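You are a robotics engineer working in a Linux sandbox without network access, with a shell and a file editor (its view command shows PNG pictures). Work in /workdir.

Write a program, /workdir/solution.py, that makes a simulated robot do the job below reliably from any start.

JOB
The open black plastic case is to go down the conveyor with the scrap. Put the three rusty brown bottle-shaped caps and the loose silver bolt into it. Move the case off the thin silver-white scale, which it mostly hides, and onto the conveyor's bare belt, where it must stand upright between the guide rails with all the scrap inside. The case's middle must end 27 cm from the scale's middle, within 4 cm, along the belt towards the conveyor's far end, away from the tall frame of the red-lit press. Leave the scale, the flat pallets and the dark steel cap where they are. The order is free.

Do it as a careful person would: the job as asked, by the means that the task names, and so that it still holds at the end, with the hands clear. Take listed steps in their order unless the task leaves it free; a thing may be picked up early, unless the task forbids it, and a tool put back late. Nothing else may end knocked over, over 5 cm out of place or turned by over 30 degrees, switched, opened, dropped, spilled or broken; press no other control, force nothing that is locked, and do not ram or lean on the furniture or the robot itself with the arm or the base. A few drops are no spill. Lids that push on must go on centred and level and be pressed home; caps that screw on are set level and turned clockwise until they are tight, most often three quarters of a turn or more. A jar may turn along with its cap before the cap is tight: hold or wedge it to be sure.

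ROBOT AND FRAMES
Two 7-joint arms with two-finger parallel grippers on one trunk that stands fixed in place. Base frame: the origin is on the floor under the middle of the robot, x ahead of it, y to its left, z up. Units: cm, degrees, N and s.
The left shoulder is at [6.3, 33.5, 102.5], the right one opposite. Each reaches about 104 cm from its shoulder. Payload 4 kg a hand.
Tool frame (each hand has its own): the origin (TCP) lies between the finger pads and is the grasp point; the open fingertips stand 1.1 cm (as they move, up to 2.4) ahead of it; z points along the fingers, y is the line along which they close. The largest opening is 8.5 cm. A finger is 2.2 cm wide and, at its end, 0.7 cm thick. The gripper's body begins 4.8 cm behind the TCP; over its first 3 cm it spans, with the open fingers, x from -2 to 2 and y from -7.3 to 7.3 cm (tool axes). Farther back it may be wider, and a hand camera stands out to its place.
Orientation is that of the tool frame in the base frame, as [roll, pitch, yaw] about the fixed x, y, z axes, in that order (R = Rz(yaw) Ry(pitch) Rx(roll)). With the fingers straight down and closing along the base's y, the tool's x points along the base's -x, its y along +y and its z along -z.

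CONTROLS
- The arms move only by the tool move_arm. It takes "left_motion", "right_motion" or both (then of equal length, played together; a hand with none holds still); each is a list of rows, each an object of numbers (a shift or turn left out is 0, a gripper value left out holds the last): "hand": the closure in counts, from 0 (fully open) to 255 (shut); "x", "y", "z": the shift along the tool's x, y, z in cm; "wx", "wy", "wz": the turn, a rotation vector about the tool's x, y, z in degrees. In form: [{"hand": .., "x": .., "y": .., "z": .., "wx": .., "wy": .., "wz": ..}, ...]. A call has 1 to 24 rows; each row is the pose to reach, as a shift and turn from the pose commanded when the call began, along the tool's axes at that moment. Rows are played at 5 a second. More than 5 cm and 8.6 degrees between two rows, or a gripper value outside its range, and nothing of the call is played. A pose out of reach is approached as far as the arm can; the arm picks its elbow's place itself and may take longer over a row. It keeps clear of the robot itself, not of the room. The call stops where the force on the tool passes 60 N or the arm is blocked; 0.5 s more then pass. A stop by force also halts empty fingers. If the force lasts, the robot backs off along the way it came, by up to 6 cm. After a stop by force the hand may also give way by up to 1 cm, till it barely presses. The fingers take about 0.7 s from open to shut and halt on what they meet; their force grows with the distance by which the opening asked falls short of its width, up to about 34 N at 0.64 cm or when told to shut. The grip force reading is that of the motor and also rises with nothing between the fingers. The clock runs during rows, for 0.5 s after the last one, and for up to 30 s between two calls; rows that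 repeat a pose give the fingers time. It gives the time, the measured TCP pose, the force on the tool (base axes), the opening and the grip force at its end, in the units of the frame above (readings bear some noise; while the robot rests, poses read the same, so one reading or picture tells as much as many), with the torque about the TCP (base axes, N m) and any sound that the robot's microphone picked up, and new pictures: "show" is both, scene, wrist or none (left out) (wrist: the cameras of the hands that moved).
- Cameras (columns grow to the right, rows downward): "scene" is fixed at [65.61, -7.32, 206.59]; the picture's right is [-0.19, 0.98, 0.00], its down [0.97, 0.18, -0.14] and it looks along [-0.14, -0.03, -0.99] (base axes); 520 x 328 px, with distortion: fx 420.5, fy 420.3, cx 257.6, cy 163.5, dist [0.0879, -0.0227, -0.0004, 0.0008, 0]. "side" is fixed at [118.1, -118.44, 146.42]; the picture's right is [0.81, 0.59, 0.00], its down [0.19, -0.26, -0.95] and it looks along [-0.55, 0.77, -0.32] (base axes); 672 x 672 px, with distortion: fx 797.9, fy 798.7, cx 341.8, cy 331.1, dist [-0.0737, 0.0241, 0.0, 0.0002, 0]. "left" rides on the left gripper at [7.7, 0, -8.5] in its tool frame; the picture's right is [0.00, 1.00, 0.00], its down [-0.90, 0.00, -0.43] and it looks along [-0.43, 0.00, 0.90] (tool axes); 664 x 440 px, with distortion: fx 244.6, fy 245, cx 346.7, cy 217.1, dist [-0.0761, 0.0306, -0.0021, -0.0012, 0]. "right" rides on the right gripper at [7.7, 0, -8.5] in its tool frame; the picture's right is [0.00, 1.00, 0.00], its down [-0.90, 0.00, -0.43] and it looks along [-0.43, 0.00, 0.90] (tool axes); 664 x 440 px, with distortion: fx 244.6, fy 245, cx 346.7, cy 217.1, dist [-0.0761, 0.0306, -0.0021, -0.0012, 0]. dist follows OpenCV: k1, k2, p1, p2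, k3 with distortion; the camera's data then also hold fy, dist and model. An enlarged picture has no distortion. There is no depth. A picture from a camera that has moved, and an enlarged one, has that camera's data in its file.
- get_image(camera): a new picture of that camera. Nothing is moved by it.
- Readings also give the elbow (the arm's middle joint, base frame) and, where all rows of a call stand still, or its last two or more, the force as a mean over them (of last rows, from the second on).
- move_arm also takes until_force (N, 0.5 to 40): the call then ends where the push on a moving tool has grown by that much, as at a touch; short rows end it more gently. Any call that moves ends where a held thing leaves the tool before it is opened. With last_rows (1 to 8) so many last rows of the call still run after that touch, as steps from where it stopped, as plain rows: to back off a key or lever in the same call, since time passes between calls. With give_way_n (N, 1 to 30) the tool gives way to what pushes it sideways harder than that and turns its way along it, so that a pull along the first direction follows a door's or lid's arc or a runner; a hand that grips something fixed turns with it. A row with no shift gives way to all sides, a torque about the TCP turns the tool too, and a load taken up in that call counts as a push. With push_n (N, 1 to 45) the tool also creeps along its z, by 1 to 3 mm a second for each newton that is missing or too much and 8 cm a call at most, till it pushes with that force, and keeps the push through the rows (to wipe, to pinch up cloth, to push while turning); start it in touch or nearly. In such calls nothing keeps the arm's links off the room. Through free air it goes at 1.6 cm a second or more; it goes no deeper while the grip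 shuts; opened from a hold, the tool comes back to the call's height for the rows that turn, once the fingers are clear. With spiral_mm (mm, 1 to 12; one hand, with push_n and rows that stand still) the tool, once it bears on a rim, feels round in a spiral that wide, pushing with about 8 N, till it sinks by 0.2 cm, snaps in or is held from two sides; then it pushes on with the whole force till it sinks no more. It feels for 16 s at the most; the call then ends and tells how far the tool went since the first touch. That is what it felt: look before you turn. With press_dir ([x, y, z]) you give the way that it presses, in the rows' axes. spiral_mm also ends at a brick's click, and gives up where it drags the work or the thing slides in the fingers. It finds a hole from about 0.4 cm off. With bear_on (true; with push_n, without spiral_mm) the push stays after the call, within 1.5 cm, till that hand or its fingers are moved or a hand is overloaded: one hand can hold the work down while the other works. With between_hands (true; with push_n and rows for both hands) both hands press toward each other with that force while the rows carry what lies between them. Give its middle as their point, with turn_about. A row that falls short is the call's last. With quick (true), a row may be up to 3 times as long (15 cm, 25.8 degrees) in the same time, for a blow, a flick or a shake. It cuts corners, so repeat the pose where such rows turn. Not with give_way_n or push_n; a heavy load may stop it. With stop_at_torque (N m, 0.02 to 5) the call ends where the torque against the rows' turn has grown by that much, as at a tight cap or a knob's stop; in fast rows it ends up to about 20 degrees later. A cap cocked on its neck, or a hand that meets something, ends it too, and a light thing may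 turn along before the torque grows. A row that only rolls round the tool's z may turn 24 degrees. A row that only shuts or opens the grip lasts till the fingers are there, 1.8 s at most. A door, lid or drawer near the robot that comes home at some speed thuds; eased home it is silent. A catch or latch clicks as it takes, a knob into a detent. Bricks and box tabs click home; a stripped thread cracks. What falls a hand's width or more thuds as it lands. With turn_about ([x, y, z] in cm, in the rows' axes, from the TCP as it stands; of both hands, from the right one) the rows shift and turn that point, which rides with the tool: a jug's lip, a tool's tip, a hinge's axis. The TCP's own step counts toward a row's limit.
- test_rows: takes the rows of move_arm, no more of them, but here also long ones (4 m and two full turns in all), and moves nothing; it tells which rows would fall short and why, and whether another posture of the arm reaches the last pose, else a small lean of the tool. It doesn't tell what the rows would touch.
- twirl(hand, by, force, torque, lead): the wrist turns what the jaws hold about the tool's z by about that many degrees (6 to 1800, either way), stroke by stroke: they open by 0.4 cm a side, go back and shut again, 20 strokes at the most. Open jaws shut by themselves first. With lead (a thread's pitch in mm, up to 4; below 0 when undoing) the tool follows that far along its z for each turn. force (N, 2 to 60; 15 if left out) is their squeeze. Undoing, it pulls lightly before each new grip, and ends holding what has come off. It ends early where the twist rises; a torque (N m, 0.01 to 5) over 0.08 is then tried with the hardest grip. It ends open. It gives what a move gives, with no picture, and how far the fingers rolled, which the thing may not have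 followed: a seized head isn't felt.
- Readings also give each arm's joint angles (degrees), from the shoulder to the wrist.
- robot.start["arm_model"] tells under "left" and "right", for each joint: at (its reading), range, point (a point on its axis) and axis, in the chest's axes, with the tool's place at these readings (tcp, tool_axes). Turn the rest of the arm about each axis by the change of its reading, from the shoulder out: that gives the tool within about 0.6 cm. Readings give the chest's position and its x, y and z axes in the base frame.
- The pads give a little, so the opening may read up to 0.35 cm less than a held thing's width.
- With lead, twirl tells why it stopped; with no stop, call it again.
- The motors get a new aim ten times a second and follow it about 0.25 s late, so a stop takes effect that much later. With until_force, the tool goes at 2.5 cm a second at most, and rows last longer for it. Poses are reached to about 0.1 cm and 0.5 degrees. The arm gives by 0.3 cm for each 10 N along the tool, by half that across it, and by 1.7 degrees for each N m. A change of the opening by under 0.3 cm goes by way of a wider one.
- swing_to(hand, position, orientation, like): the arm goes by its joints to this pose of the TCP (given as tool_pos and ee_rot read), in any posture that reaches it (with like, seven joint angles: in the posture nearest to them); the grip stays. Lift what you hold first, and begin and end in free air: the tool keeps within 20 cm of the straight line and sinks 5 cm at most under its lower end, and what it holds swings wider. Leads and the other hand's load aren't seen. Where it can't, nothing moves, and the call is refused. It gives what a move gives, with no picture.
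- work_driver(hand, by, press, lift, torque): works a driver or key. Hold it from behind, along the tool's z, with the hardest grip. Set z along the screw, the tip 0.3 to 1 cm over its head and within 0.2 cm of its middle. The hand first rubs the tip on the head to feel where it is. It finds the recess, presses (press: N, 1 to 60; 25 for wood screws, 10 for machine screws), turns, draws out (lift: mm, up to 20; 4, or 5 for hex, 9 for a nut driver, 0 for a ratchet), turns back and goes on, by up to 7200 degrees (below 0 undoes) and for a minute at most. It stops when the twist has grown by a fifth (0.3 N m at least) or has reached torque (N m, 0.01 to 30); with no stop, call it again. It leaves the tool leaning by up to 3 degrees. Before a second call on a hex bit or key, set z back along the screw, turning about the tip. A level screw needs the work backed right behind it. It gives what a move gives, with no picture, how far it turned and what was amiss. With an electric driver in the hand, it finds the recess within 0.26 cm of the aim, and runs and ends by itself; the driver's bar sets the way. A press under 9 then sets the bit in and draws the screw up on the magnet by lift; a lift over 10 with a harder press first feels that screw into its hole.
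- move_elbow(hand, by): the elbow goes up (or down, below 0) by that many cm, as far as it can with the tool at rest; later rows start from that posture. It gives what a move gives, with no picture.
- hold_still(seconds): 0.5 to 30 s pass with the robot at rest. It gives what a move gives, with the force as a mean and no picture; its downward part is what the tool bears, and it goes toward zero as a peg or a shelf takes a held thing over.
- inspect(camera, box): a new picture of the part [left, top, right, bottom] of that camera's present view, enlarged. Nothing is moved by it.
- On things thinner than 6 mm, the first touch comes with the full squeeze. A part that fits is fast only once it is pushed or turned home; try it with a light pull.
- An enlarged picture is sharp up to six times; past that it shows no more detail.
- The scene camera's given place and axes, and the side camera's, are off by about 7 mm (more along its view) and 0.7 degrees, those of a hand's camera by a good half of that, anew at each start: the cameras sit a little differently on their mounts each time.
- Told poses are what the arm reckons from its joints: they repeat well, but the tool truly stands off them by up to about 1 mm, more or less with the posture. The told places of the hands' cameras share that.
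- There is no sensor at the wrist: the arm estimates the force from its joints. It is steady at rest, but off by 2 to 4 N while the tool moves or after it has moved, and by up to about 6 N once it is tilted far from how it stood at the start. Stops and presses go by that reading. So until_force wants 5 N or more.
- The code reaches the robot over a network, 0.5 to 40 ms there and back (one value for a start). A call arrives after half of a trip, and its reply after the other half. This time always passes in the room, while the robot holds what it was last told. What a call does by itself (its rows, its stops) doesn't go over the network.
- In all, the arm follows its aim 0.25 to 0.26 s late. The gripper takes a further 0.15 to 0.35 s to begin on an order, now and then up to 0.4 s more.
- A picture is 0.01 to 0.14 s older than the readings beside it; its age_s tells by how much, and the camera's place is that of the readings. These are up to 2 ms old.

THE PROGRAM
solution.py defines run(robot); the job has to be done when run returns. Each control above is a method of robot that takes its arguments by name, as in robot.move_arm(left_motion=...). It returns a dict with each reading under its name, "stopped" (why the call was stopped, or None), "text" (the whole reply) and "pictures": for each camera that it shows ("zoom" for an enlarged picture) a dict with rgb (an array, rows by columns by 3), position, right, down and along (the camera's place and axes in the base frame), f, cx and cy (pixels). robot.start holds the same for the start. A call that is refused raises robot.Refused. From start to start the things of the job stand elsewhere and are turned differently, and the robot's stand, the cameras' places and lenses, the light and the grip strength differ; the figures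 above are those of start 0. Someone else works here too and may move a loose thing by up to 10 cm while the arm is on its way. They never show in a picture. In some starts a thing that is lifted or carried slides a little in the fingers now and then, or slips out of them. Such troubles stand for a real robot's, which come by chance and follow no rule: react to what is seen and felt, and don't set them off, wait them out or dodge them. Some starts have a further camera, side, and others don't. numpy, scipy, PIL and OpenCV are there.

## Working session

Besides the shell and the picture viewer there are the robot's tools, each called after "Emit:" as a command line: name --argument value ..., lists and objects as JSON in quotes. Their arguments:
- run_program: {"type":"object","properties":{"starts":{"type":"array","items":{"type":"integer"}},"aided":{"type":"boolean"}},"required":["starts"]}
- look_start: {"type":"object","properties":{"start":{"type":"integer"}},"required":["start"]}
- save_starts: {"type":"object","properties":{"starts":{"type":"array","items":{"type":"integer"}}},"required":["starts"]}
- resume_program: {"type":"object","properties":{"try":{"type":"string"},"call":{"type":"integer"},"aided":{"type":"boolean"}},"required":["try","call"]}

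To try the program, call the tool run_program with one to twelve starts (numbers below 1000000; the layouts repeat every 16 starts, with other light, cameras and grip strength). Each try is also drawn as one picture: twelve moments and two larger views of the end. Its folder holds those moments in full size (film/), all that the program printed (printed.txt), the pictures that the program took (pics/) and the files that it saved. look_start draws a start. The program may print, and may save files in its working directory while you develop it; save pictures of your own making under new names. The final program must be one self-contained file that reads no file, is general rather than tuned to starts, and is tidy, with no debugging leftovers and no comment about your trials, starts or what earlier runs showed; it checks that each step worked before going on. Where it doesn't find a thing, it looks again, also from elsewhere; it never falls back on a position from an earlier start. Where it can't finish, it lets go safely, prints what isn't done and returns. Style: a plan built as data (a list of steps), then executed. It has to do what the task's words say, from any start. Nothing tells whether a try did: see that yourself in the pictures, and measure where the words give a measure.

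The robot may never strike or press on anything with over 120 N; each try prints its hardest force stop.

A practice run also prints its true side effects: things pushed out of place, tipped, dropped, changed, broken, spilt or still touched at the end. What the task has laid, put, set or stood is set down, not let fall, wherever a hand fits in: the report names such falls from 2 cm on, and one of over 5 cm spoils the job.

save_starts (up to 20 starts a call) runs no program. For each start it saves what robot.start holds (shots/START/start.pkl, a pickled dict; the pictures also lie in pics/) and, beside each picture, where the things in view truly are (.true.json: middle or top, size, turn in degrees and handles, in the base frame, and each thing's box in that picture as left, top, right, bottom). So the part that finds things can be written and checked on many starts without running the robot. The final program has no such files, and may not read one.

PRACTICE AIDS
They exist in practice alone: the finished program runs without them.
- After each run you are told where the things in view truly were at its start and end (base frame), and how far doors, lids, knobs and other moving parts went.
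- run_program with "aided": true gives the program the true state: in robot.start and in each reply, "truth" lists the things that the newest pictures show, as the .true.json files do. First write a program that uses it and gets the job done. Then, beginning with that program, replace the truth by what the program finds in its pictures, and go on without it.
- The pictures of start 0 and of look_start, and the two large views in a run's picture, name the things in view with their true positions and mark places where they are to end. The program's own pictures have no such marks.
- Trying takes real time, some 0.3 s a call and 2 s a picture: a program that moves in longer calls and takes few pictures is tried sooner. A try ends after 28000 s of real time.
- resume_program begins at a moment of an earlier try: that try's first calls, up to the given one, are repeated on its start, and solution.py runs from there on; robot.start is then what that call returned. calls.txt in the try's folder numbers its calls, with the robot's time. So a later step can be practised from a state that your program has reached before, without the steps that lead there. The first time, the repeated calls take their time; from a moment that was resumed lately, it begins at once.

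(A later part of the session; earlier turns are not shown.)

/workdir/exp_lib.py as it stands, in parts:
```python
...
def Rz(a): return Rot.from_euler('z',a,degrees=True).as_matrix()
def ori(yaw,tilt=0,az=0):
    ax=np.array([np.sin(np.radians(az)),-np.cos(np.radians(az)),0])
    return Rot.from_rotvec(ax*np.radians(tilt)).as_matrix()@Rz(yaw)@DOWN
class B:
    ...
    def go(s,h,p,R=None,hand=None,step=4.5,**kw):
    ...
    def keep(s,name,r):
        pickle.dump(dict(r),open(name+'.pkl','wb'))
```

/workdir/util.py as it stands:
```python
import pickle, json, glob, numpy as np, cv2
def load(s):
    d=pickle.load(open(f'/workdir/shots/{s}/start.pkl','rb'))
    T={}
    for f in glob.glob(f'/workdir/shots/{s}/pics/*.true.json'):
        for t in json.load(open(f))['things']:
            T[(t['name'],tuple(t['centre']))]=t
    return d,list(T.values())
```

```bash
cd /workdir; ls runs/004_start2 runs/004_start2/*/ | head -80; cut -c1-520 runs/004_start2/printed.txt | head -70
```

```text
runs/004_start2:
calls.txt
film
film.png
g0.pkl
g1.pkl
g2.pkl
g3.pkl
g4.pkl
g5.pkl
g6.pkl
pics
printed.txt
solution.py
w0.pkl
w1.pkl
w2.pkl
w3.pkl
w4.pkl
w5.pkl
w6.pkl
z0.pkl
z1.pkl
z2.pkl

runs/004_start2/film/:
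00_0s.png
01_6s.png
02_6s.png
03_12s.png
04_19s.png
05_19s.png
06_24s.png
07_24s.png
08_29s.png
09_30s.png
10_30s.png
11_30s.png

runs/004_start2/pics/:
000_left.json
000_left.png
000_right.json
000_right.png
000_scene.json
000_scene.png
000_side.json
000_side.png
001_zoom.json
001_zoom.png
002_zoom.json
002_zoom.png
003_zoom.json
003_zoom.png
006_right.json
006_right.png
008_zoom.json
008_zoom.png
010_right.json
010_right.png
011_zoom.json
011_zoom.png
013_right.json
013_right.png
014_zoom.json
014_zoom.png
017_right.json
017_right.png
018_zoom.json
018_zoom.png
020_right.json
020_right.png
021_zoom.json
021_zoom.png
023_right.json
023_right.png
024_zoom.json
024_zoom.png
027_right.json
027_right.png
2.01 times; it has an f, cx and cy of its own
{'position': array([ 48.35,  -3.57, 200.56]), 'right': array([-0.0442, -0.999 ,  0.    ]), 'down': array([-0.9978,  0.0442, -0.0488]), 'along': array([ 0.0487, -0.0022, -0.9988]), 'f': 869.2, 'cx': 314.2, 'cy': 246.0, 'age_s': 0.034, 'rgb': (327, 520, 3)} ['stopped', 'text', '2.01 times; it has an f, cx and cy of its own', 'truth', 'pictures']
{'position': array([ 48.35,  -3.57, 200.56]), 'right': array([-0.0442, -0.999 ,  0.    ]), 'down': array([-0.9978,  0.0442, -0.0488]), 'along': array([ 0.0487, -0.0022, -0.9988]), 'f': 437.3, 'cx': 258.0, 'cy': 163.0, 'age_s': 0.044, 'rgb': (327, 520, 3)}
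{'position': array([ 48.35,  -3.57, 200.56]), 'right': array([-0.0442, -0.999 ,  0.    ]), 'down': array([-0.9978,  0.0442, -0.0488]), 'along': array([ 0.0487, -0.0022, -0.9988]), 'f': 1097.3, 'cx': 65.6, 'cy': 298.2, 'age_s': 0.021, 'rgb': (327, 520, 3)}
go left [ 25.  55. 118.] t 3.5 err [-0.04 -0.08  0.12] [ 0.1 -0.   0. ] F [-1.3, 1.3, -1.5] T [-0.12, -0.17, -0.09] w 8.53 0.0 q [68.1, -39.5, 54.1, 85.8, 34.8, 115.4, 175.3] None
go right [ 47. -25. 117.] t 4.9 err [ 0.02 -0.02  0.02] [ 0.1  0.1 -0. ] F [-0.6, -0.6, 1.3] T [0.01, 0.12, -0.05] w 8.53 0.2 q [14.3, 14.8, 5.2, 66.4, -1.4, 99.0, 170.5] None
go right [ 47. -25. 117.] t 5.6 err [ 0.03 -0.03  0.02] [-0.   0.1  0. ] F [0.1, -0.3, 0.8] T [-0.03, 0.2, -0.06] w 8.53 0.1 q [14.4, 14.7, 5.2, 66.5, -1.3, 98.9, 170.5] None
go right [ 47. -25. 117.] t 7.4 err [ 0.02 -0.01  0.05] [-0.14  0.14 -0.1 ] F [0.8, 0.1, 1.0] T [-0.16, 0.23, 0.01] w 8.53 0.2 q [18.3, 14.8, 10.7, 66.4, -2.6, 99.2, 126.6] None
go right [ 47. -25. 117.] t 8.1 err [ 0.03 -0.03  0.05] [-0.14  0.14  0.1 ] F [0.5, -0.3, 1.3] T [-0.08, 0.19, 0.01] w 8.53 0.0 q [18.2, 14.8, 10.6, 66.5, -2.6, 99.1, 126.7] None
go right [ 47. -25. 117.] t 9.8 err [0.01 0.02 0.01] [-0.3 -0.1 -0.2] F [-0.3, -1.6, 1.2] T [0.15, 0.04, -0.03] w 8.53 0.0 q [24.2, 14.7, 19.1, 67.0, -4.6, 98.9, 83.3] None
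go right [ 47. -25. 117.] t 10.5 err [-0.01  0.    0.03] [-0.2 -0.1  0. ] F [-0.2, -1.9, 1.2] T [0.19, 0.08, -0.02] w 8.53 0.1 q [24.2, 14.7, 19.0, 67.1, -4.5, 98.9, 83.5] None
go right [ 47. -25. 117.] t 11.7 err [-0.01  0.    0.04] [-0.2 -0.1  0. ] F [-0.4, -2.3, 1.6] T [0.24, 0.05, -0.04] w 4.84 0.0 q [24.2, 14.7, 19.0, 67.1, -4.5, 98.9, 83.5] None
go right [ 47. -25. 117.] t 12.4 err [-0.01  0.    0.03] [-0.3 -0.1  0. ] F [-0.3, -2.1, 1.5] T [0.23, 0.07, -0.02] w 4.84 0.2 q [24.2, 14.7, 19.0, 67.1, -4.5, 98.9, 83.5] None
go right [ 47. -25. 117.] t 13.7 err [-0.01  0.    0.03] [-0.3 -0.1  0. ] F [-0.1, -1.9, 1.5] T [0.19, 0.07, -0.02] w 2.52 0.1 q [24.2, 14.7, 19.0, 67.1, -4.5, 98.9, 83.5] None
go right [ 47. -25. 117.] t 14.4 err [-0.01  0.    0.03] [-0.2 -0.1  0. ] F [-0.4, -1.8, 1.6] T [0.18, 0.02, -0.02] w 2.52 0.0 q [24.2, 14.7, 19.0, 67.1, -4.5, 98.9, 83.5] None
go right [ 47. -25. 117.] t 15.6 err [-0.01  0.    0.04] [-0.2 -0.1  0. ] F [-0.3, -1.7, 1.3] T [0.17, 0.05, -0.03] w 0.0 26.8 q [24.2, 14.7, 19.0, 67.1, -4.5, 98.9, 83.5] None
go right [ 47. -25. 117.] t 16.3 err [-0.01  0.    0.04] [-0.2 -0.1  0. ] F [-0.5, -1.6, 1.3] T [0.12, 0.01, -0.01] w 0.0 26.5 q [24.2, 14.7, 19.0, 67.1, -4.5, 98.9, 83.5] None
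go right [ 47. -25. 117.] t 19.2 err [-0.03 -0.05  0.03] [ 0.1 -0.1 -0.3] F [0.9, -0.4, 0.6] T [0.02, 0.11, -0.02] w 0.0 26.2 q [34.0, 15.5, 34.0, 67.6, -8.8, 99.3, -2.7] None
go right [ 47. -25. 117.] t 19.9 err [-0.03 -0.07  0.05] [ 0.1 -0.1 -0.2] F [0.9, -0.7, 0.3] T [0.05, 0.12, -0.03] w 0.0 27.1 q [34.0, 15.4, 33.9, 67.6, -8.8, 99.3, -2.6] None
t: 19.9
left_tool_pos: [24.94, 54.94, 118.1]
left_ee_rot: [-180.0, 0.0, 180.0]
left_force: [-1.5, 0.7, -1.1]
left_mean force: [-1.53, 0.68, -1.17]
left_wrist_torque: [-0.16, -0.27, 0.05]
left_grip_width: 8.53
left_grip_force: 0.2
left_joint angles: [68.1, -39.6, 54.1, 85.8, 34.9, 115.4, 175.3]
left_elbow: [-3.09, 57.8, 135.19]
right_tool_pos: [46.97, -25.07, 117.05]
right_ee_rot: [-179.9, -0.1, -0.2]
right_force: [0.9, -0.7, 0.3]
right_mean force: [1.0, -0.59, 0.19]
right_wrist_torque: [0.05, 0.12, -0.03]
right_grip_width: 0.0
right_grip_force: 27.1
right_joint angles: [34.0, 15.4, 33.9, 67.6, -8.8, 99.3, -2.6]
right_elbow: [15.91, -27.11, 142.89]
right joints allow a turn about the tool's z of: [200.0, -190.0]
chest position: [0.01, -0.02, 102.48]
chest axes: [[1.0, 0.0, 0.0], [0.0, 1.0, 0.0], [0.0, 0.0, 1.0]]
go right [ 47. -25. 117.] t 21.7 err [-0.03 -0.07  0.06] [ 0.1 -0.1 -0.2] F [0.7, -0.7, 0.3] T [0.07, 0.08, -0.03] w 8.53 0.1 q [34.0, 15.4, 33.9, 67.6, -8.8, 99.3, -2.6] None
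go right [ 47. -25. 117.] t 22.8 err [-0.03 -0.07  0.06] [ 0.1 -0.1 -0.2] F [0.8, -0.6, 0.5] T [0.04, 0.1, -0.02] w 7.24 0.1 q [34.0, 15.4, 33.9, 67.6, -8.8, 99.3, -2.6] None
go right [ 47. -25. 117.] t 24.3 err [-0.03 -0.07  0.06] [ 0.1 -0.1 -0.2] F [0.8, -0.8, 0.5] T [0.07, 0.1, -0.02] w 5.84 0.0 q [34.0, 15.4, 33.9, 67.6, -8.8, 99.3, -2.6] None
go right [ 47. -25. 117.] t 25.4 err [-0.03 -0.07  0.06] [ 0.1 -0.1 -0.2] F [0.4, -0.7, 0.2] T [0.07, 0.06, -0.03] w 4.52 0.2 q [34.0, 15.4, 33.9, 67.6, -8.8, 99.3, -2.6] None
go right [ 47. -25. 117.] t 26.9 err [-0.03 -0.07  0.06] [ 0.1 -0.1 -0.2] F [0.3, -0.6, 0.1] T [0.05, 0.06, -0.02] w 3.12 0.1 q [34.0, 15.4, 33.9, 67.6, -8.8, 99.3, -2.6] None
go right [ 47. -25. 117.] t 28.2 err [-0.03 -0.07  0.06] [ 0.1 -0.1 -0.2] F [0.4, -0.4, 0.5] T [0.03, 0.06, -0.02] w 1.84 0.2 q [34.0, 15.4, 33.9, 67.6, -8.8, 99.3, -2.6] None
go right [ 47. -25. 117.] t 29.3 err [-0.03 -0.07  0.06] [ 0.1 -0.1 -0.2] F [0.5, -0.6, 0.4] T [0.05, 0.08, -0.04] w 0.88 0.1 q [34.0, 15.4, 33.9, 67.6, -8.8, 99.3, -2.6] None
go right [ 47. -25. 117.] t 30.4 err [-0.03 -0.07  0.06] [ 0.1 -0.1 -0.2] F [0.4, -0.9, 0.3] T [0.08, 0.07, -0.04] w 0.0 28.8 q [34.0, 15.4, 33.9, 67.6, -8.8, 99.3, -2.6] None
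{'stopped': None, 'text': 'right hand would fall short: row 2, 3, 4 (row 2: joint 6 at its end (1 is at the shoulder); short by 4.8 cm and 0.0 degrees; no clear posture reaches the last pose from here)', 'right hand would fall short': 'row 2, 3, 4 (row 2: joint 6 at its end (1 is at the shoulder); short by 4.8 cm and 0.0 degrees; no clear posture reaches the last pose from here)', 'truth': [{'name': 'rusty cap', 'centre': [57.9, -39.5, 87.4], 'size': [3.7, 3.6, 7.8], 'yaw': -14.0, 'tilt': 0, 'foot_top_z': [83.5, 91
{'stopped': None, 'text': 'every row is in reach', 'every row is in reach': '', 'truth': [{'name': 'rusty cap', 'centre': [57.9, -39.5, 87.4], 'size': [3.7, 3.6, 7.8], 'yaw': -14.0, 'tilt': 0, 'foot_top_z': [83.5, 91.3]}, {'name': 'left reject bin', 'centre': [65.5, -21.8, 92.1], 'size': [20.6, 23.8, 13.5], 'yaw': 0.0, 'tilt': 0, 'foot_top_z': [85.3, 98.9], 'handles': [[65.5, -33.5, 96.7]]}, {'name': 'rusty cap', 'centre': [72.8, 38.9, 89.4], 'size': [3.7, 3.6, 7.8], 'yaw': 6.0, 'tilt': 0, 'foot_top_z': [85.5, 93.3
taken ['stopped', 'text', 'taken', 'truth', 'pictures']
```

```bash
cd /workdir; cat >> util.py <<'E'
from scipy.spatial.transform import Rotation as Rot
def proj(p,P):
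    P=np.asarray(P,float); d=P-p['position']
    z=d@p['along']; x=d@p['right']/z; y=d@p['down']/z
    if 'dist' in p:
        k1,k2,p1,p2,k3=p['dist']; r2=x*x+y*y; k=1+k1*r2+k2*r2**2+k3*r2**3
        x,y=x*k+2*p1*x*y+p2*(r2+2*x*x), y*k+p1*(r2+2*y*y)+2*p2*x*y
    return np.stack([p['f']*x+p['cx'],p.get('fy',p['f'])*y+p['cy']],-1)
def plane(p,o,a,b,ra,rb,k,grid=0):
    A,Bb=np.meshgrid(np.arange(ra[0],ra[1],1/k),np.arange(rb[0],rb[1],1/k))
    uv=proj(p,np.array(o)+A[...,None]*np.array(a)+Bb[...,None]*np.array(b)).astype(np.float32)
    im=cv2.remap(p['rgb'],uv[...,0],uv[...,1],cv2.INTER_CUBIC)[:,:,::-1].copy()
    if grid:
        im=(255*(im/255.)**0.6).astype(np.uint8); g=im.copy()
        for i in range(int(np.ceil(ra[0]/grid)),int(ra[1]/grid)+1):
            x=int(round((i*grid-ra[0])*k)); cv2.line(g,(x,0),(x,9999),(0,255,255) if i else (0,0,255),1); cv2.putText(im,str(i*grid),(x+1,12),0,.4,(0,0,255),1); cv2.putText(g,str(i*grid),(x+1,12),0,.4,(0,0,255),1)
        for i in range(int(np.ceil(rb[0]/grid)),int(rb[1]/grid)+1):
            y=int(round((i*grid-rb[0])*k)); cv2.line(g,(0,y),(9999,y),(0,255,255) if i else (0,0,255),1); cv2.putText(im,str(i*grid),(1,y-2),0,.4,(0,0,255),1); cv2.putText(g,str(i*grid),(1,y-2),0,.4,(0,0,255),1)
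        im=cv2.addWeighted(im,.7,g,.3,0)
    return im
def pose(r,h):
    return np.array(r[h+'_tool_pos'],float), Rot.from_euler('xyz',r[h+'_ee_rot'],degrees=True).as_matrix()
E
python3 -c "
from util import *
o=[]
for i,ax in [(0,0),(6,0),(2,1),(3,1),(4,1),(5,1)]:
    r=pickle.load(open(f'runs/004_start2/g{i}.pkl','rb')); p,R=pose(r['last'],'right')
    o.append(plane(r['pictures']['zoom'],p,R[:,ax],R[:,2],(-13,13),(-24,5),22,2))
cv2.imwrite('v/a.png',np.vstack([np.hstack(o[:3]),np.hstack(o[3:])]))
"
```

```text
(no output)
```

View /workdir/v/a.png

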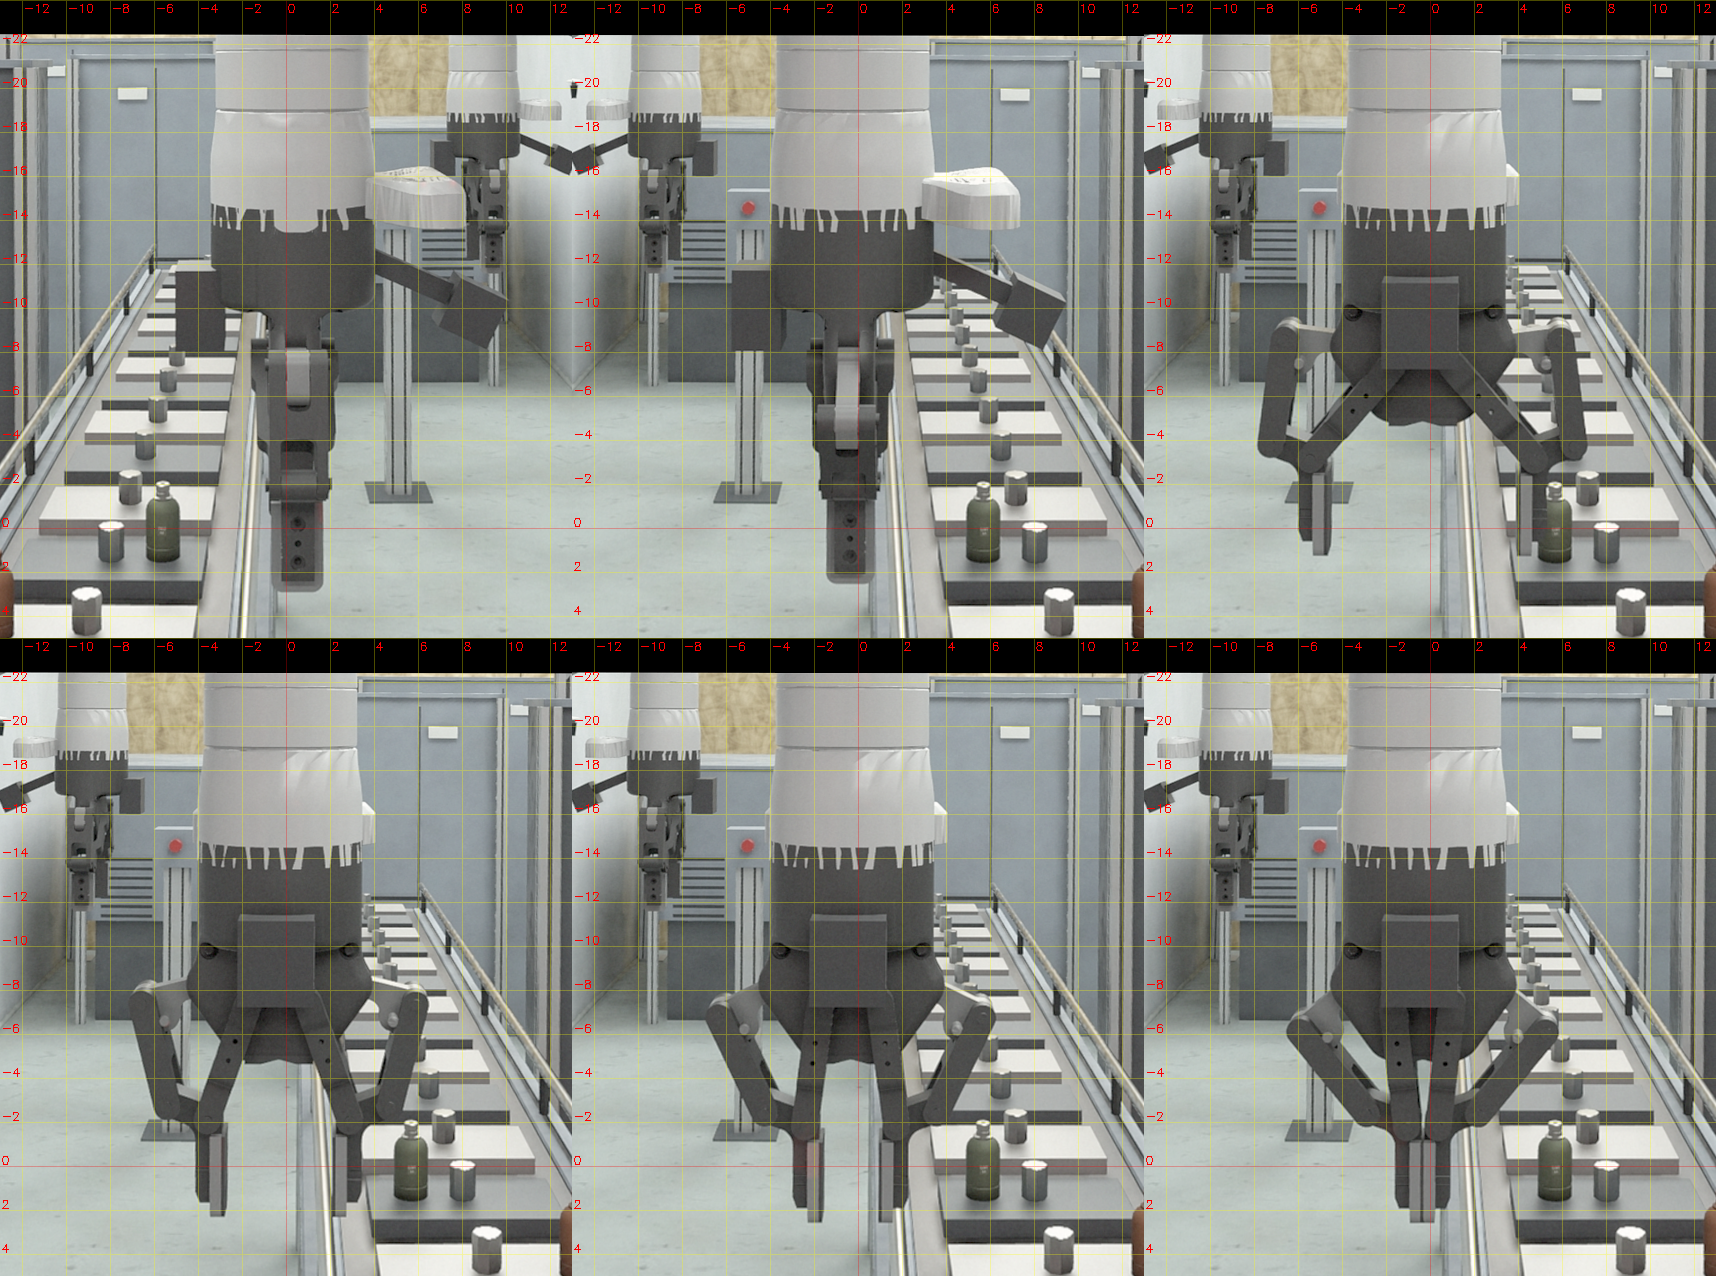

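```bash
cd /workdir; cat > e2.py <<'E'
def th(r,n): return [t for t in r['truth'] if n in t['name']]
def run(robot):
    b=B(robot)
    c=np.array(th(b.r,'bin')[0]['centre'])+[0,.9,0]
    def rep(tag):
        r=robot.get_image(camera='side'); print(tag,[(t['name'],t['centre'],t['yaw'],t['tilt'],t['foot_top_z']) for t in r['truth'] if 'conv' not in t['name']])
    r=b.go('right',[62,c[1],112],ori(0),show='wrist'); b.keep('c0',r)
    r=b.go('right',[c[0]-10.1,c[1],108],ori(-90),hand=120,show='wrist'); b.keep('c1',r)
    for depth in (2.0,4.0):
        b.go('right',[c[0]-10.1,c[1],98.9-depth],step=2)
        b.go('right',[c[0]-10.1,c[1],98.9-depth],hand=255)
        print(robot.hold_still(seconds=.5)['right_mean force'])
        for dz in (1,2,4,6):
            b.go('right',[c[0]-10.1,c[1],98.9-depth+dz],step=1); print([(t['centre'],t['yaw'],t['tilt'],t['foot_top_z']) for t in th(b.r,'bin')])
        print(robot.hold_still(seconds=3)['right_mean force']); rep('held')
        r=robot.get_image(camera='right'); b.keep('c2',r)
        b.go('right',[c[0]-10.1,c[1],98.9-depth],step=1)
        b.go('right',[c[0]-10.1,c[1],98.9-depth],hand=120); print([(t['centre'],t['yaw'],t['tilt'],t['foot_top_z']) for t in th(b.r,'bin')])
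    b.go('right',[c[0]-10.1,c[1],108])
    k=np.array(sorted([t['centre'] for t in th(b.r,'rusty')],key=lambda c:c[1])[1])
    r=b.go('left',[k[0],k[1],100],ori(0),show='wrist'); b.keep('k0',r)
    r=b.go('left',[k[0],k[1],94],ori(0),hand=50,show='wrist'); b.keep('k1',r)
    r=b.go('left',[k[0],k[1],88.3],ori(0),show='wrist'); b.keep('k2',r)
    b.go('left',[k[0],k[1],88.3],hand=255)
    print(robot.hold_still(seconds=.5)['left_mean force'])
    r=b.go('left',[k[0],k[1],92],show='wrist'); b.keep('k3',r)
    print(robot.hold_still(seconds=1)['left_mean force'])
    b.go('left',[k[0],k[1],87.5],until_force=6); print(b.r['text'])
    b.go('left',b.cmd['left'][0],hand=50)
    b.go('left',[k[0],k[1],100])
    r=b.go('left',[61,-2,100],ori(-90),hand=0,show='wrist'); b.keep('s0',r)
    r=robot.inspect(camera='left',box=[200,100,500,300]); b.keep('s1',r)
E
cat exp_lib.py e2.py > solution.py
```

```text
(no output)
```

Emit:
run_program --starts '[2]' --aided true

```text
start 2: the program ran to its end; ended at 52 s after 39 calls; force stops 0; side effects: none; picture: runs/005_start2/film.png
truly, at the start (base frame, cm): rusty cap middle [57.9, -39.5, 87.4], turned -14.0 degrees; left reject bin middle [65.5, -21.8, 92.1], turned 0.0 degrees; rusty cap middle [72.8, 38.9, 89.4], turned 6.0 degrees; rusty cap middle [65.0, 14.0, 87.4], turned -171.0 degrees; bolt middle [59.4, 25.2, 84.4], turned 167.0 degrees; side conveyor middle [56.9, -1.3, 45.2], turned 0.0 degrees
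truly, at the end (base frame, cm): rusty cap middle [57.9, -39.5, 87.4], turned -14.0 degrees; left reject bin middle [65.6, -21.8, 92.1], turned 0.0 degrees; rusty cap middle [72.8, 38.9, 89.4], turned 6.0 degrees; rusty cap middle [65.0, 14.0, 87.4], turned -171.0 degrees; bolt middle [59.4, 25.2, 84.4], turned 167.0 degrees; side conveyor middle [56.9, -1.3, 45.2], turned 0.0 degrees; parts scale tare button middle [60.0, -10.3, 85.2], slid to 0.19 (shut 0.0, open 0.2); parts scale middle [65.5, -18.9, 84.4], turned 180.0 degrees; conveyor pallet middle [64.4, 40.0, 86.2], turned 1.0 degrees; conveyor pallet middle [66.3, -53.1, 86.2], turned 1.0 degrees
truly, parts that move: parts scale tare button slides from 0 (shut) to 2 (open) mm: 1.9 at the start, 1.9 to 1.9 on the way, 1.9 at the end
[65. 14. 94.] t 38.5 err [-0.05  0.02  0.  ] [ 0.   0.2 -0. ] F [0.2, 0.4, 0.1] T [-0.05, -0.05, 0.08] w 6.84 0.0 q [18.7, 47.7, 2.5, 53.0, -2.0, 79.5, 163.3] None
go left [65.  14.  88.3] t 39.4 err [ 0.03  0.06 -0.09] [-0.   0.2  0.1] F [0.5, 1.0, 0.2] T [-0.09, 0.07, -0.07] w 6.84 0.1 q [19.3, 50.2, 3.8, 58.8, -3.1, 71.3, 164.1] None
go left [65.  14.  88.3] t 40.7 err [-0.01  0.03  0.  ] [ 0.   0.2 -0. ] F [0.2, 0.9, 0.0] T [-0.13, -0.08, -0.06] w 3.64 35.7 q [19.3, 50.1, 3.7, 58.8, -3.0, 71.3, 164.0] None
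[0.26, 0.83, 0.05]
go left [65. 14. 92.] t 42.6 err [-0.03  0.09 -0.04] [-0.   0.2  0.1] F [-0.2, 1.7, -1.9] T [-0.27, -0.12, -0.03] w 3.64 35.8 q [19.0, 48.5, 3.3, 55.3, -2.6, 76.6, 163.7] None
[-0.11, 1.82, -2.33]
go left [65.  14.  87.5] t 46.6 err [0.01 0.06 0.77] [ 0.   0.2 -0. ] F [0.0, 0.6, -2.3] T [-0.13, 0.01, -0.05] w 3.64 35.7 q [18.8, 50.2, 2.5, 58.6, -2.1, 71.4, 163.5] stopped in row 1 (left hand): the force on the tool changed by as much as was asked; the commanded pose now lies on the row's line, as far along as the tool got
t: 46.6
left_tool_pos: [65.01, 14.06, 88.27]
left_ee_rot: [180.0, -0.2, 180.0]
left_force: [0.0, 0.6, -2.3]
left_wrist_torque: [-0.13, 0.01, -0.05]
left_grip_width: 3.64
left_grip_force: 35.7
left_joint angles: [18.8, 50.2, 2.5, 58.6, -2.1, 71.4, 163.5]
left_elbow: [36.8, 23.09, 129.4]
right_tool_pos: [55.44, -20.92, 108.03]
right_ee_rot: [-179.9, 0.2, 89.8]
right_force: [0.4, -1.9, 0.5]
right_wrist_torque: [0.21, 0.2, 0.07]
right_grip_width: 4.48
right_grip_force: 0.1
right_joint angles: [25.3, 28.1, 21.0, 64.3, -9.5, 89.4, 83.4]
right_elbow: [24.3, -25.01, 139.5]
left joints allow a turn about the tool's z of: [30.0, -360.0]
chest position: [0.01, -0.02, 102.48]
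chest axes: [[1.0, 0.0, 0.0], [0.0, 1.0, 0.0], [0.0, 0.0, 1.0]]
stopped in row 1 (left hand): the force on the tool changed by as much as was asked; the commanded pose now lies on the row's line, as far along as the tool got
go left [65.  14.1 88.3] t 47.8 err [0.   0.   0.02] [0. 0. 0.] F [-0.3, 0.8, -0.6] T [-0.18, -0.04, 0.01] w 6.88 0.0 q [18.8, 50.2, 2.5, 58.6, -2.1, 71.4, 163.5] None
go left [ 65.  14. 100.] t 48.9 err [-0.03  0.04  0.  ] [-0.  -0.2 -0. ] F [-0.1, 1.7, -1.7] T [-0.25, -0.13, 0.0] w 6.88 0.0 q [18.2, 46.4, 1.4, 44.6, -1.0, 89.0, 162.7] None
go left [ 61.  -2. 100.] t 51.8 err [ 1.85  7.77 -0.07] [ 4.00e-02 -1.00e-01  4.39e+01] F [-0.1, -0.2, 0.2] T [-0.02, -0.03, -0.05] w 8.48 0.0 q [9.3, 69.6, -102.7, 38.8, 86.5, 113.6, 175.1] None
```

```bash
cd /workdir; cut -c1-260 runs/005_start2/printed.txt | head -40
```

```text
go right [ 62.  -20.9 112. ] t 2.7 err [-0.01  0.09  0.17] [-0.  0.  0.] F [1.8, -1.1, -0.6] T [0.11, 0.28, 0.01] w 8.53 0.0 q [12.6, 39.9, 1.3, 34.7, -0.9, 105.4, 168.2] None
go right [ 55.4 -20.9 108. ] t 6.4 err [ 0.08 -0.04  0.03] [-0.1  0.1 -0.1] F [-0.2, -0.1, -0.9] T [-0.11, 0.07, 0.03] w 4.52 0.0 q [25.0, 28.1, 20.7, 64.3, -9.5, 89.4, 83.4] None
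go right [ 55.4 -20.9  96.9] t 8.1 err [-0.01 -0.01 -0.02] [-0.1  0.2 -0.1] F [0.5, -2.3, 0.7] T [0.23, 0.05, 0.1] w 4.52 0.0 q [25.8, 31.2, 20.2, 80.1, -10.8, 70.9, 85.1] None
go right [ 55.4 -20.9  96.9] t 9.6 err [ 0.03 -0.03  0.04] [0.1 0.2 0. ] F [-0.2, -0.4, 1.2] T [0.22, 0.01, 0.08] w 0.4 32.8 q [25.6, 31.1, 20.0, 80.0, -10.9, 70.9, 85.4] None
[-0.39, -0.8, 1.1]
go right [ 55.4 -20.9  97.9] t 11.3 err [-0.07 -0.11 -0.26] [-0.1  1.  -0.1] F [-0.1, -2.6, -4.7] T [0.3, 0.56, -0.04] w 0.4 32.9 q [25.3, 31.2, 20.0, 78.5, -10.7, 73.2, 85.2] None
[([65.3, -22.0, 92.5], 0.0, 2, [85.4, 99.6])]
go right [ 55.4 -20.9  98.9] t 12.0 err [ 0.04 -0.04  0.06] [-0.1  0.4 -0.1] F [1.3, -0.9, -5.9] T [0.1, 0.76, 0.07] w 0.4 33.3 q [25.5, 30.4, 20.0, 77.4, -10.3, 74.4, 84.7] None
[([65.5, -21.9, 93.9], 0.0, 1, [86.9, 100.9])]
go right [ 55.4 -20.9 100.9] t 12.9 err [-0.04 -0.05  0.02] [-0.1 -0.1 -0.1] F [1.9, -0.4, -6.1] T [0.0, 0.76, 0.0] w 0.4 32.9 q [25.6, 29.2, 20.0, 75.7, -9.7, 76.8, 84.2] None
[([65.5, -21.9, 96.0], 0.0, 1, [89.1, 102.8])]
go right [ 55.4 -20.9 102.9] t 13.9 err [ 0.02 -0.05  0.06] [-0.1 -0.1 -0.1] F [1.2, -0.9, -4.2] T [0.07, 0.61, -0.08] w 0.4 33.6 q [25.4, 28.6, 20.0, 72.7, -9.4, 80.2, 83.8] None
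[([65.5, -21.9, 98.0], 0.0, 1, [91.1, 104.9])]
[0.68, -0.46, -4.67]
held [('rusty cap', [57.9, -39.5, 87.4], -14.0, 0, [83.5, 91.3]), ('left reject bin', [65.5, -21.9, 98.0], 0.0, 1, [91.1, 104.8]), ('rusty cap', [72.8, 38.9, 89.4], 6.0, 0, [85.5, 93.3]), ('rusty cap', [65.0, 14.0, 87.4], -171.0, 0, [83.5, 91.3]), ('bolt', [59
go right [ 55.4 -20.9  96.9] t 19.1 err [ 0.01 -0.02  0.12] [ 0.1 -0.4 -0. ] F [-0.2, -0.3, -3.2] T [0.15, 0.42, 0.06] w 0.4 32.7 q [26.0, 30.7, 20.3, 80.7, -10.9, 70.1, 85.3] None
go right [ 55.4 -20.9  96.9] t 20.4 err [ 0.02 -0.01  0.02] [ 0.1 -0.  -0. ] F [0.7, -1.5, -0.4] T [0.15, 0.11, 0.03] w 4.48 0.1 q [25.7, 31.0, 20.2, 80.3, -11.0, 70.6, 85.4] None
[([65.5, -21.8, 92.1], 0.0, 0, [85.3, 98.9])]
go right [ 55.4 -20.9  94.9] t 21.1 err [ 0.05 -0.11  0.06] [0.1 0.1 0. ] F [-0.7, -0.9, 0.1] T [0.07, -0.09, 0.05] w 4.48 0.1 q [25.4, 32.1, 19.7, 82.3, -11.3, 67.6, 85.8] None
go right [ 55.4 -20.9  94.9] t 22.6 err [ 0.02 -0.07  0.04] [ 0.1  0.1 -0.1] F [-0.6, -1.2, 0.0] T [0.11, -0.03, 0.02] w 0.4 32.5 q [25.4, 32.1, 19.7, 82.3, -11.3, 67.6, 85.8] None
[-0.59, -1.14, 0.09]
go right [ 55.4 -20.9  95.9] t 24.4 err [-0.05 -0.11 -0.22] [ 0.1  1.2 -0.1] F [1.3, -1.0, -6.8] T [0.13, 0.71, 0.06] w 0.4 33.2 q [25.0, 32.3, 19.6, 80.4, -11.3, 70.4, 85.7] None
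[([65.4, -21.9, 92.5], 0.0, 2, [85.4, 99.6])]
go right [ 55.4 -20.9  96.9] t 25.1 err [ 0.   -0.11  0.05] [ 0.2  0.5 -0.1] F [0.9, -1.3, -6.8] T [0.1, 0.72, -0.09] w 0.4 32.6 q [25.2, 31.2, 19.6, 79.8, -10.8, 71.3, 85.3] None
[([65.5, -21.9, 93.9], 0.0, 1, [86.9, 100.9])]
go right [ 55.4 -20.9  98.9] t 26.0 err [ 0.02 -0.05  0.12] [-0.  -0.  -0.1] F [0.8, -2.4, -5.2] T [0.28, 0.77, -0.05] w 0.4 33.1 q [25.4, 30.0, 19.7, 77.8, -10.1, 73.8, 84.6] None
[([65.5, -21.8, 96.0], 0.0, 1, [89.1, 102.9])]
go right [ 55.4 -20.9 100.9] t 26.9 err [-0.03 -0.06  0.01] [-0.  -0.  -0.1] F [0.0, 0.1, -5.3] T [-0.03, 0.62, 0.0] w 0.4 33.0 q [25.2, 29.2, 19.6, 75.6, -9.7, 76.9, 84.2] None
[([65.5, -21.8, 97.9], 0.0, 1, [91.0, 104.8])]
[0.17, 0.21, -5.22]
held [('rusty cap', [57.9, -39.5, 87.4], -14.0, 0, [83.5, 91.3]), ('left reject bin', [65.5, -21.8, 97.9], 0.0, 1, [91.0, 104.8]), ('rusty cap', [72.8, 38.9, 89.4], 6.0, 0, [85.5, 93.3]), ('rusty cap', [65.0, 14.0, 87.4], -171.0, 0, [83.5, 91.3]), ('bolt', [59
go right [ 55.4 -20.9  94.9] t 32.1 err [ 0.02 -0.04  0.09] [ 0.2 -0.4 -0.2] F [1.5, -2.6, -4.7] T [0.39, 0.54, 0.1] w 0.4 32.9 q [25.7, 31.7, 20.0, 82.9, -11.4, 66.9, 85.7] None
go right [ 55.4 -20.9  94.9] t 33.6 err [ 0.04 -0.03  0.03] [-0.2  0.1 -0.2] F [2.8, -3.6, -1.3] T [0.43, 0.45, 0.08] w 4.48 0.0 q [25.9, 32.2, 20.1, 82.1, -11.2, 67.8, 85.4] None
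[([65.6, -21.8, 92.1], 0.0, 0, [85.3, 98.9])]
go right [ 55.4 -20.9 108. ] t 34.8 err [ 0.02 -0.01  0.05] [-0.2 -0.1 -0.2] F [1.4, -2.4, 1.0] T [0.3, 0.32, 0.04] w 4.48 0.0 q [25.4, 27.9, 21.1, 64.6, -9.5, 89.1, 83.3] None
go left [ 65.  14. 100.] t 37.0 err [0.06 0.07 0.02] [ 0.   0.2 -0. ] F [-0.2, 0.0, -1.7] T [-0.02, -0.09, -0.06] w 8.53 0.1 q [18.8, 46.8, 3.4, 43.8, -2.5, 89.7, 163.5] None
go left [65. 14. 94.] t 38.5 err [-0.05  0.02  0.  ] [ 0.   0.2 -0. ] F [0.2, 0.4, 0.1] T [-0.05, -0.05, 0.08] w 6.84 0.0 q [18.7, 47.7, 2.5, 53.0, -2.0, 79.5, 163.3] None
go left [65.  14.  88.3] t 39.4 err [ 0.03  0.06 -0.09] [-0.   0.2  0.1] F [0.5, 1.0, 0.2] T [-0.09, 0.07, -0.07] w 6.84 0.1 q [19.3, 50.2, 3.8, 58.8, -3.1, 71.3, 164.1] None
go left [65.  14.  88.3] t 40.7 err [-0.01  0.03  0.  ] [ 0.   0.2 -0. ] F [0.2, 0.9, 0.0] T [-0.13, -0.08, -0.06] w 3.64 35.7 q [19.3, 50.1, 3.7, 58.8, -3.0, 71.3, 164.0] None
[0.26, 0.83, 0.05]
```

View /workdir/runs/005_start2/film.png

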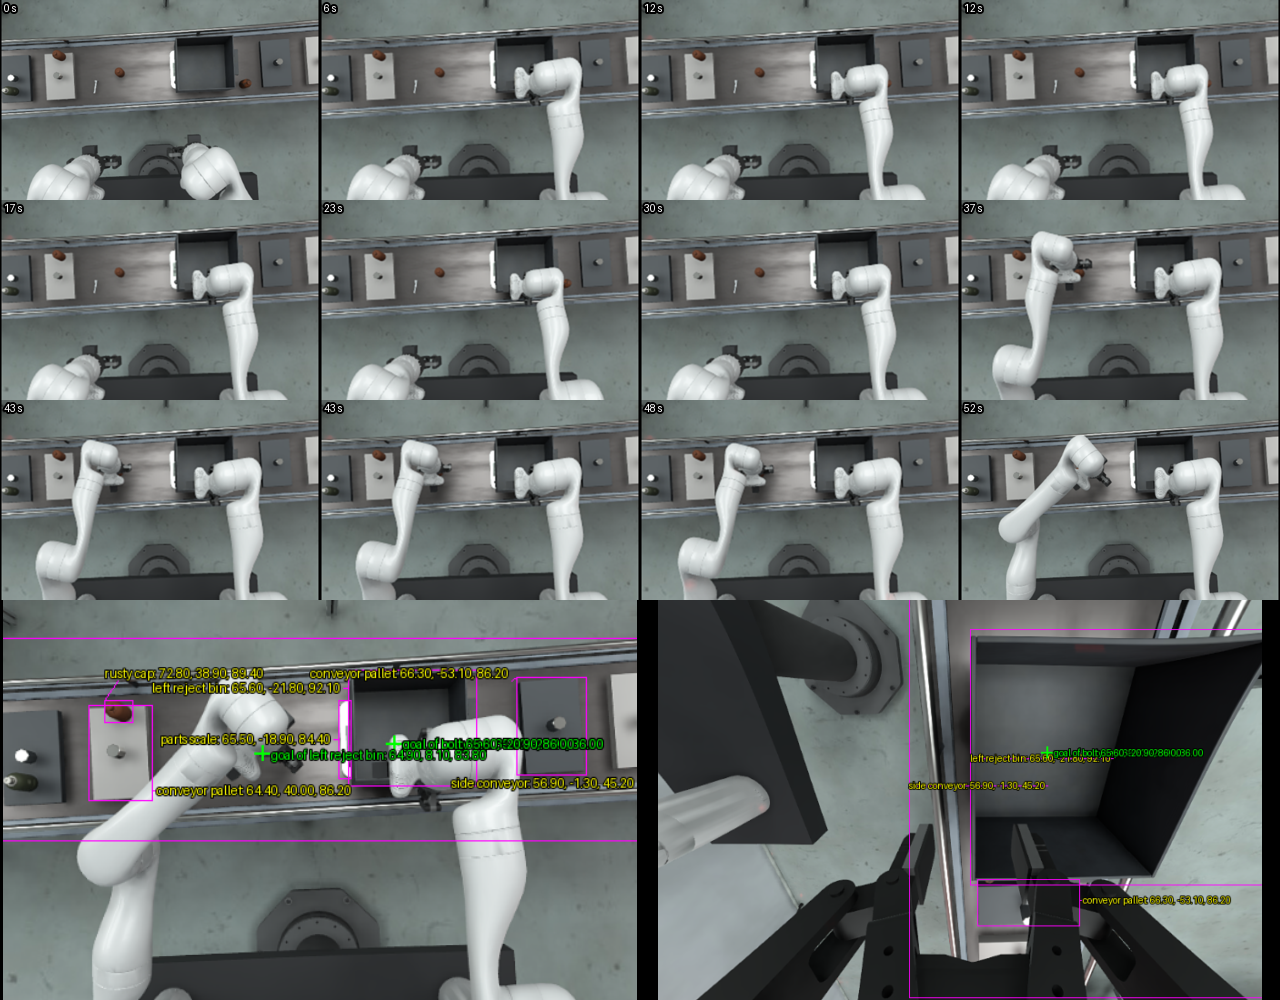

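```bash
cd /workdir; cat > e3.py <<'E'
def th(r,n): return [t for t in r['truth'] if n in t['name']]
R0=np.diag([1.,-1,-1])
def O(spin,pitch=0): return Rot.from_euler('ZY',[spin,-pitch],degrees=True).as_matrix()@R0
def run(robot):
    b=B(robot); D={'start':dict(robot.start)}
    T0=robot.start
    cv=th(T0,'side conveyor')[0]; yaw=cv['yaw']; U=Rz(yaw)[:,0]; V=Rz(yaw)[:,1]
    u0=np.array(cv['centre'])@U+8.6
    c=np.array(th(T0,'bin')[0]['centre'])+.9*V; vc=c@V
    P=lambda u,v,z: U*(u0+u)+V*v+[0,0,z]
    def snap(n,h):
        r=dict(b.go(h,b.cmd[h][0],show='wrist')); D[n]=r
    for h,s in (('left',1),('right',-1)):
        if yaw and h=='right': continue
        q7=b.r[h+'_joint angles'][6]; p=b.cmd[h][0]
        sp=180 if (q7>0)==(h=='right') else -180
        b.go(h,p,O(sp/2))
        b.go(h,[40,s*38,116] if not yaw else [44,10,116],O(yaw,35)); snap('park_'+h,h)
    D['scene']=dict(robot.get_image(camera='scene'))
    pic=D['scene']['pictures']['scene']
    for i,v in enumerate((vc-12,vc+32)):
        Q=np.array([P(a,v+d,84) for a in(-17,17) for d in (-24,24)])-pic['position']
        x=Q@pic['right']/(Q@pic['along'])*pic['f']+pic['cx']; y=Q@pic['down']/(Q@pic['along'])*pic['f']+pic['cy']
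        D[f'zoom{i}']=dict(robot.inspect(camera='scene',box=[int(max(0,x.min())),int(max(0,y.min())),int(min(520,x.max())),int(min(328,y.max()))]))
    things=th(T0,'rusty')+th(T0,'bolt')
    for h,v in (('right',vc-12),('left',vc+38)):
        g='left' if yaw else h
        b.go(g,P(-2,v,112),O(yaw,35)); snap('survey_'+h,g)
        if h=='right':
            b.go(g,P(-5,vc,110),O(yaw,25)); snap('case',g)
        for i,t in enumerate(things):
            k=np.array(t['centre'])
            if (k@V<vc)==(h=='right'):
                az=np.degrees(np.arctan2(k[1]-(33 if g=='left' else -33),k[0]-6))
                pitch=25 if np.hypot(k[1]-(33 if g=='left' else -33),k[0]-6)>60 else 0
                b.go(g,[k[0],k[1],104],O(az,pitch)); snap(f'hover{i}',g)
                if abs(k@V-vc)>26:
                    b.go(g,[k[0],k[1],k[2]+9],O(az,pitch)); snap(f'near{i}',g)
                    b.go(g,[k[0],k[1],104],O(az,pitch))
        b.go(g,[40,(1 if g=='left' else -1)*38,116] if not yaw else [44,10,116],O(yaw,35))
    pickle.dump(D,open('data.pkl','wb'))
E
cat exp_lib.py e3.py > solution.py
```

```text
(no output)
```

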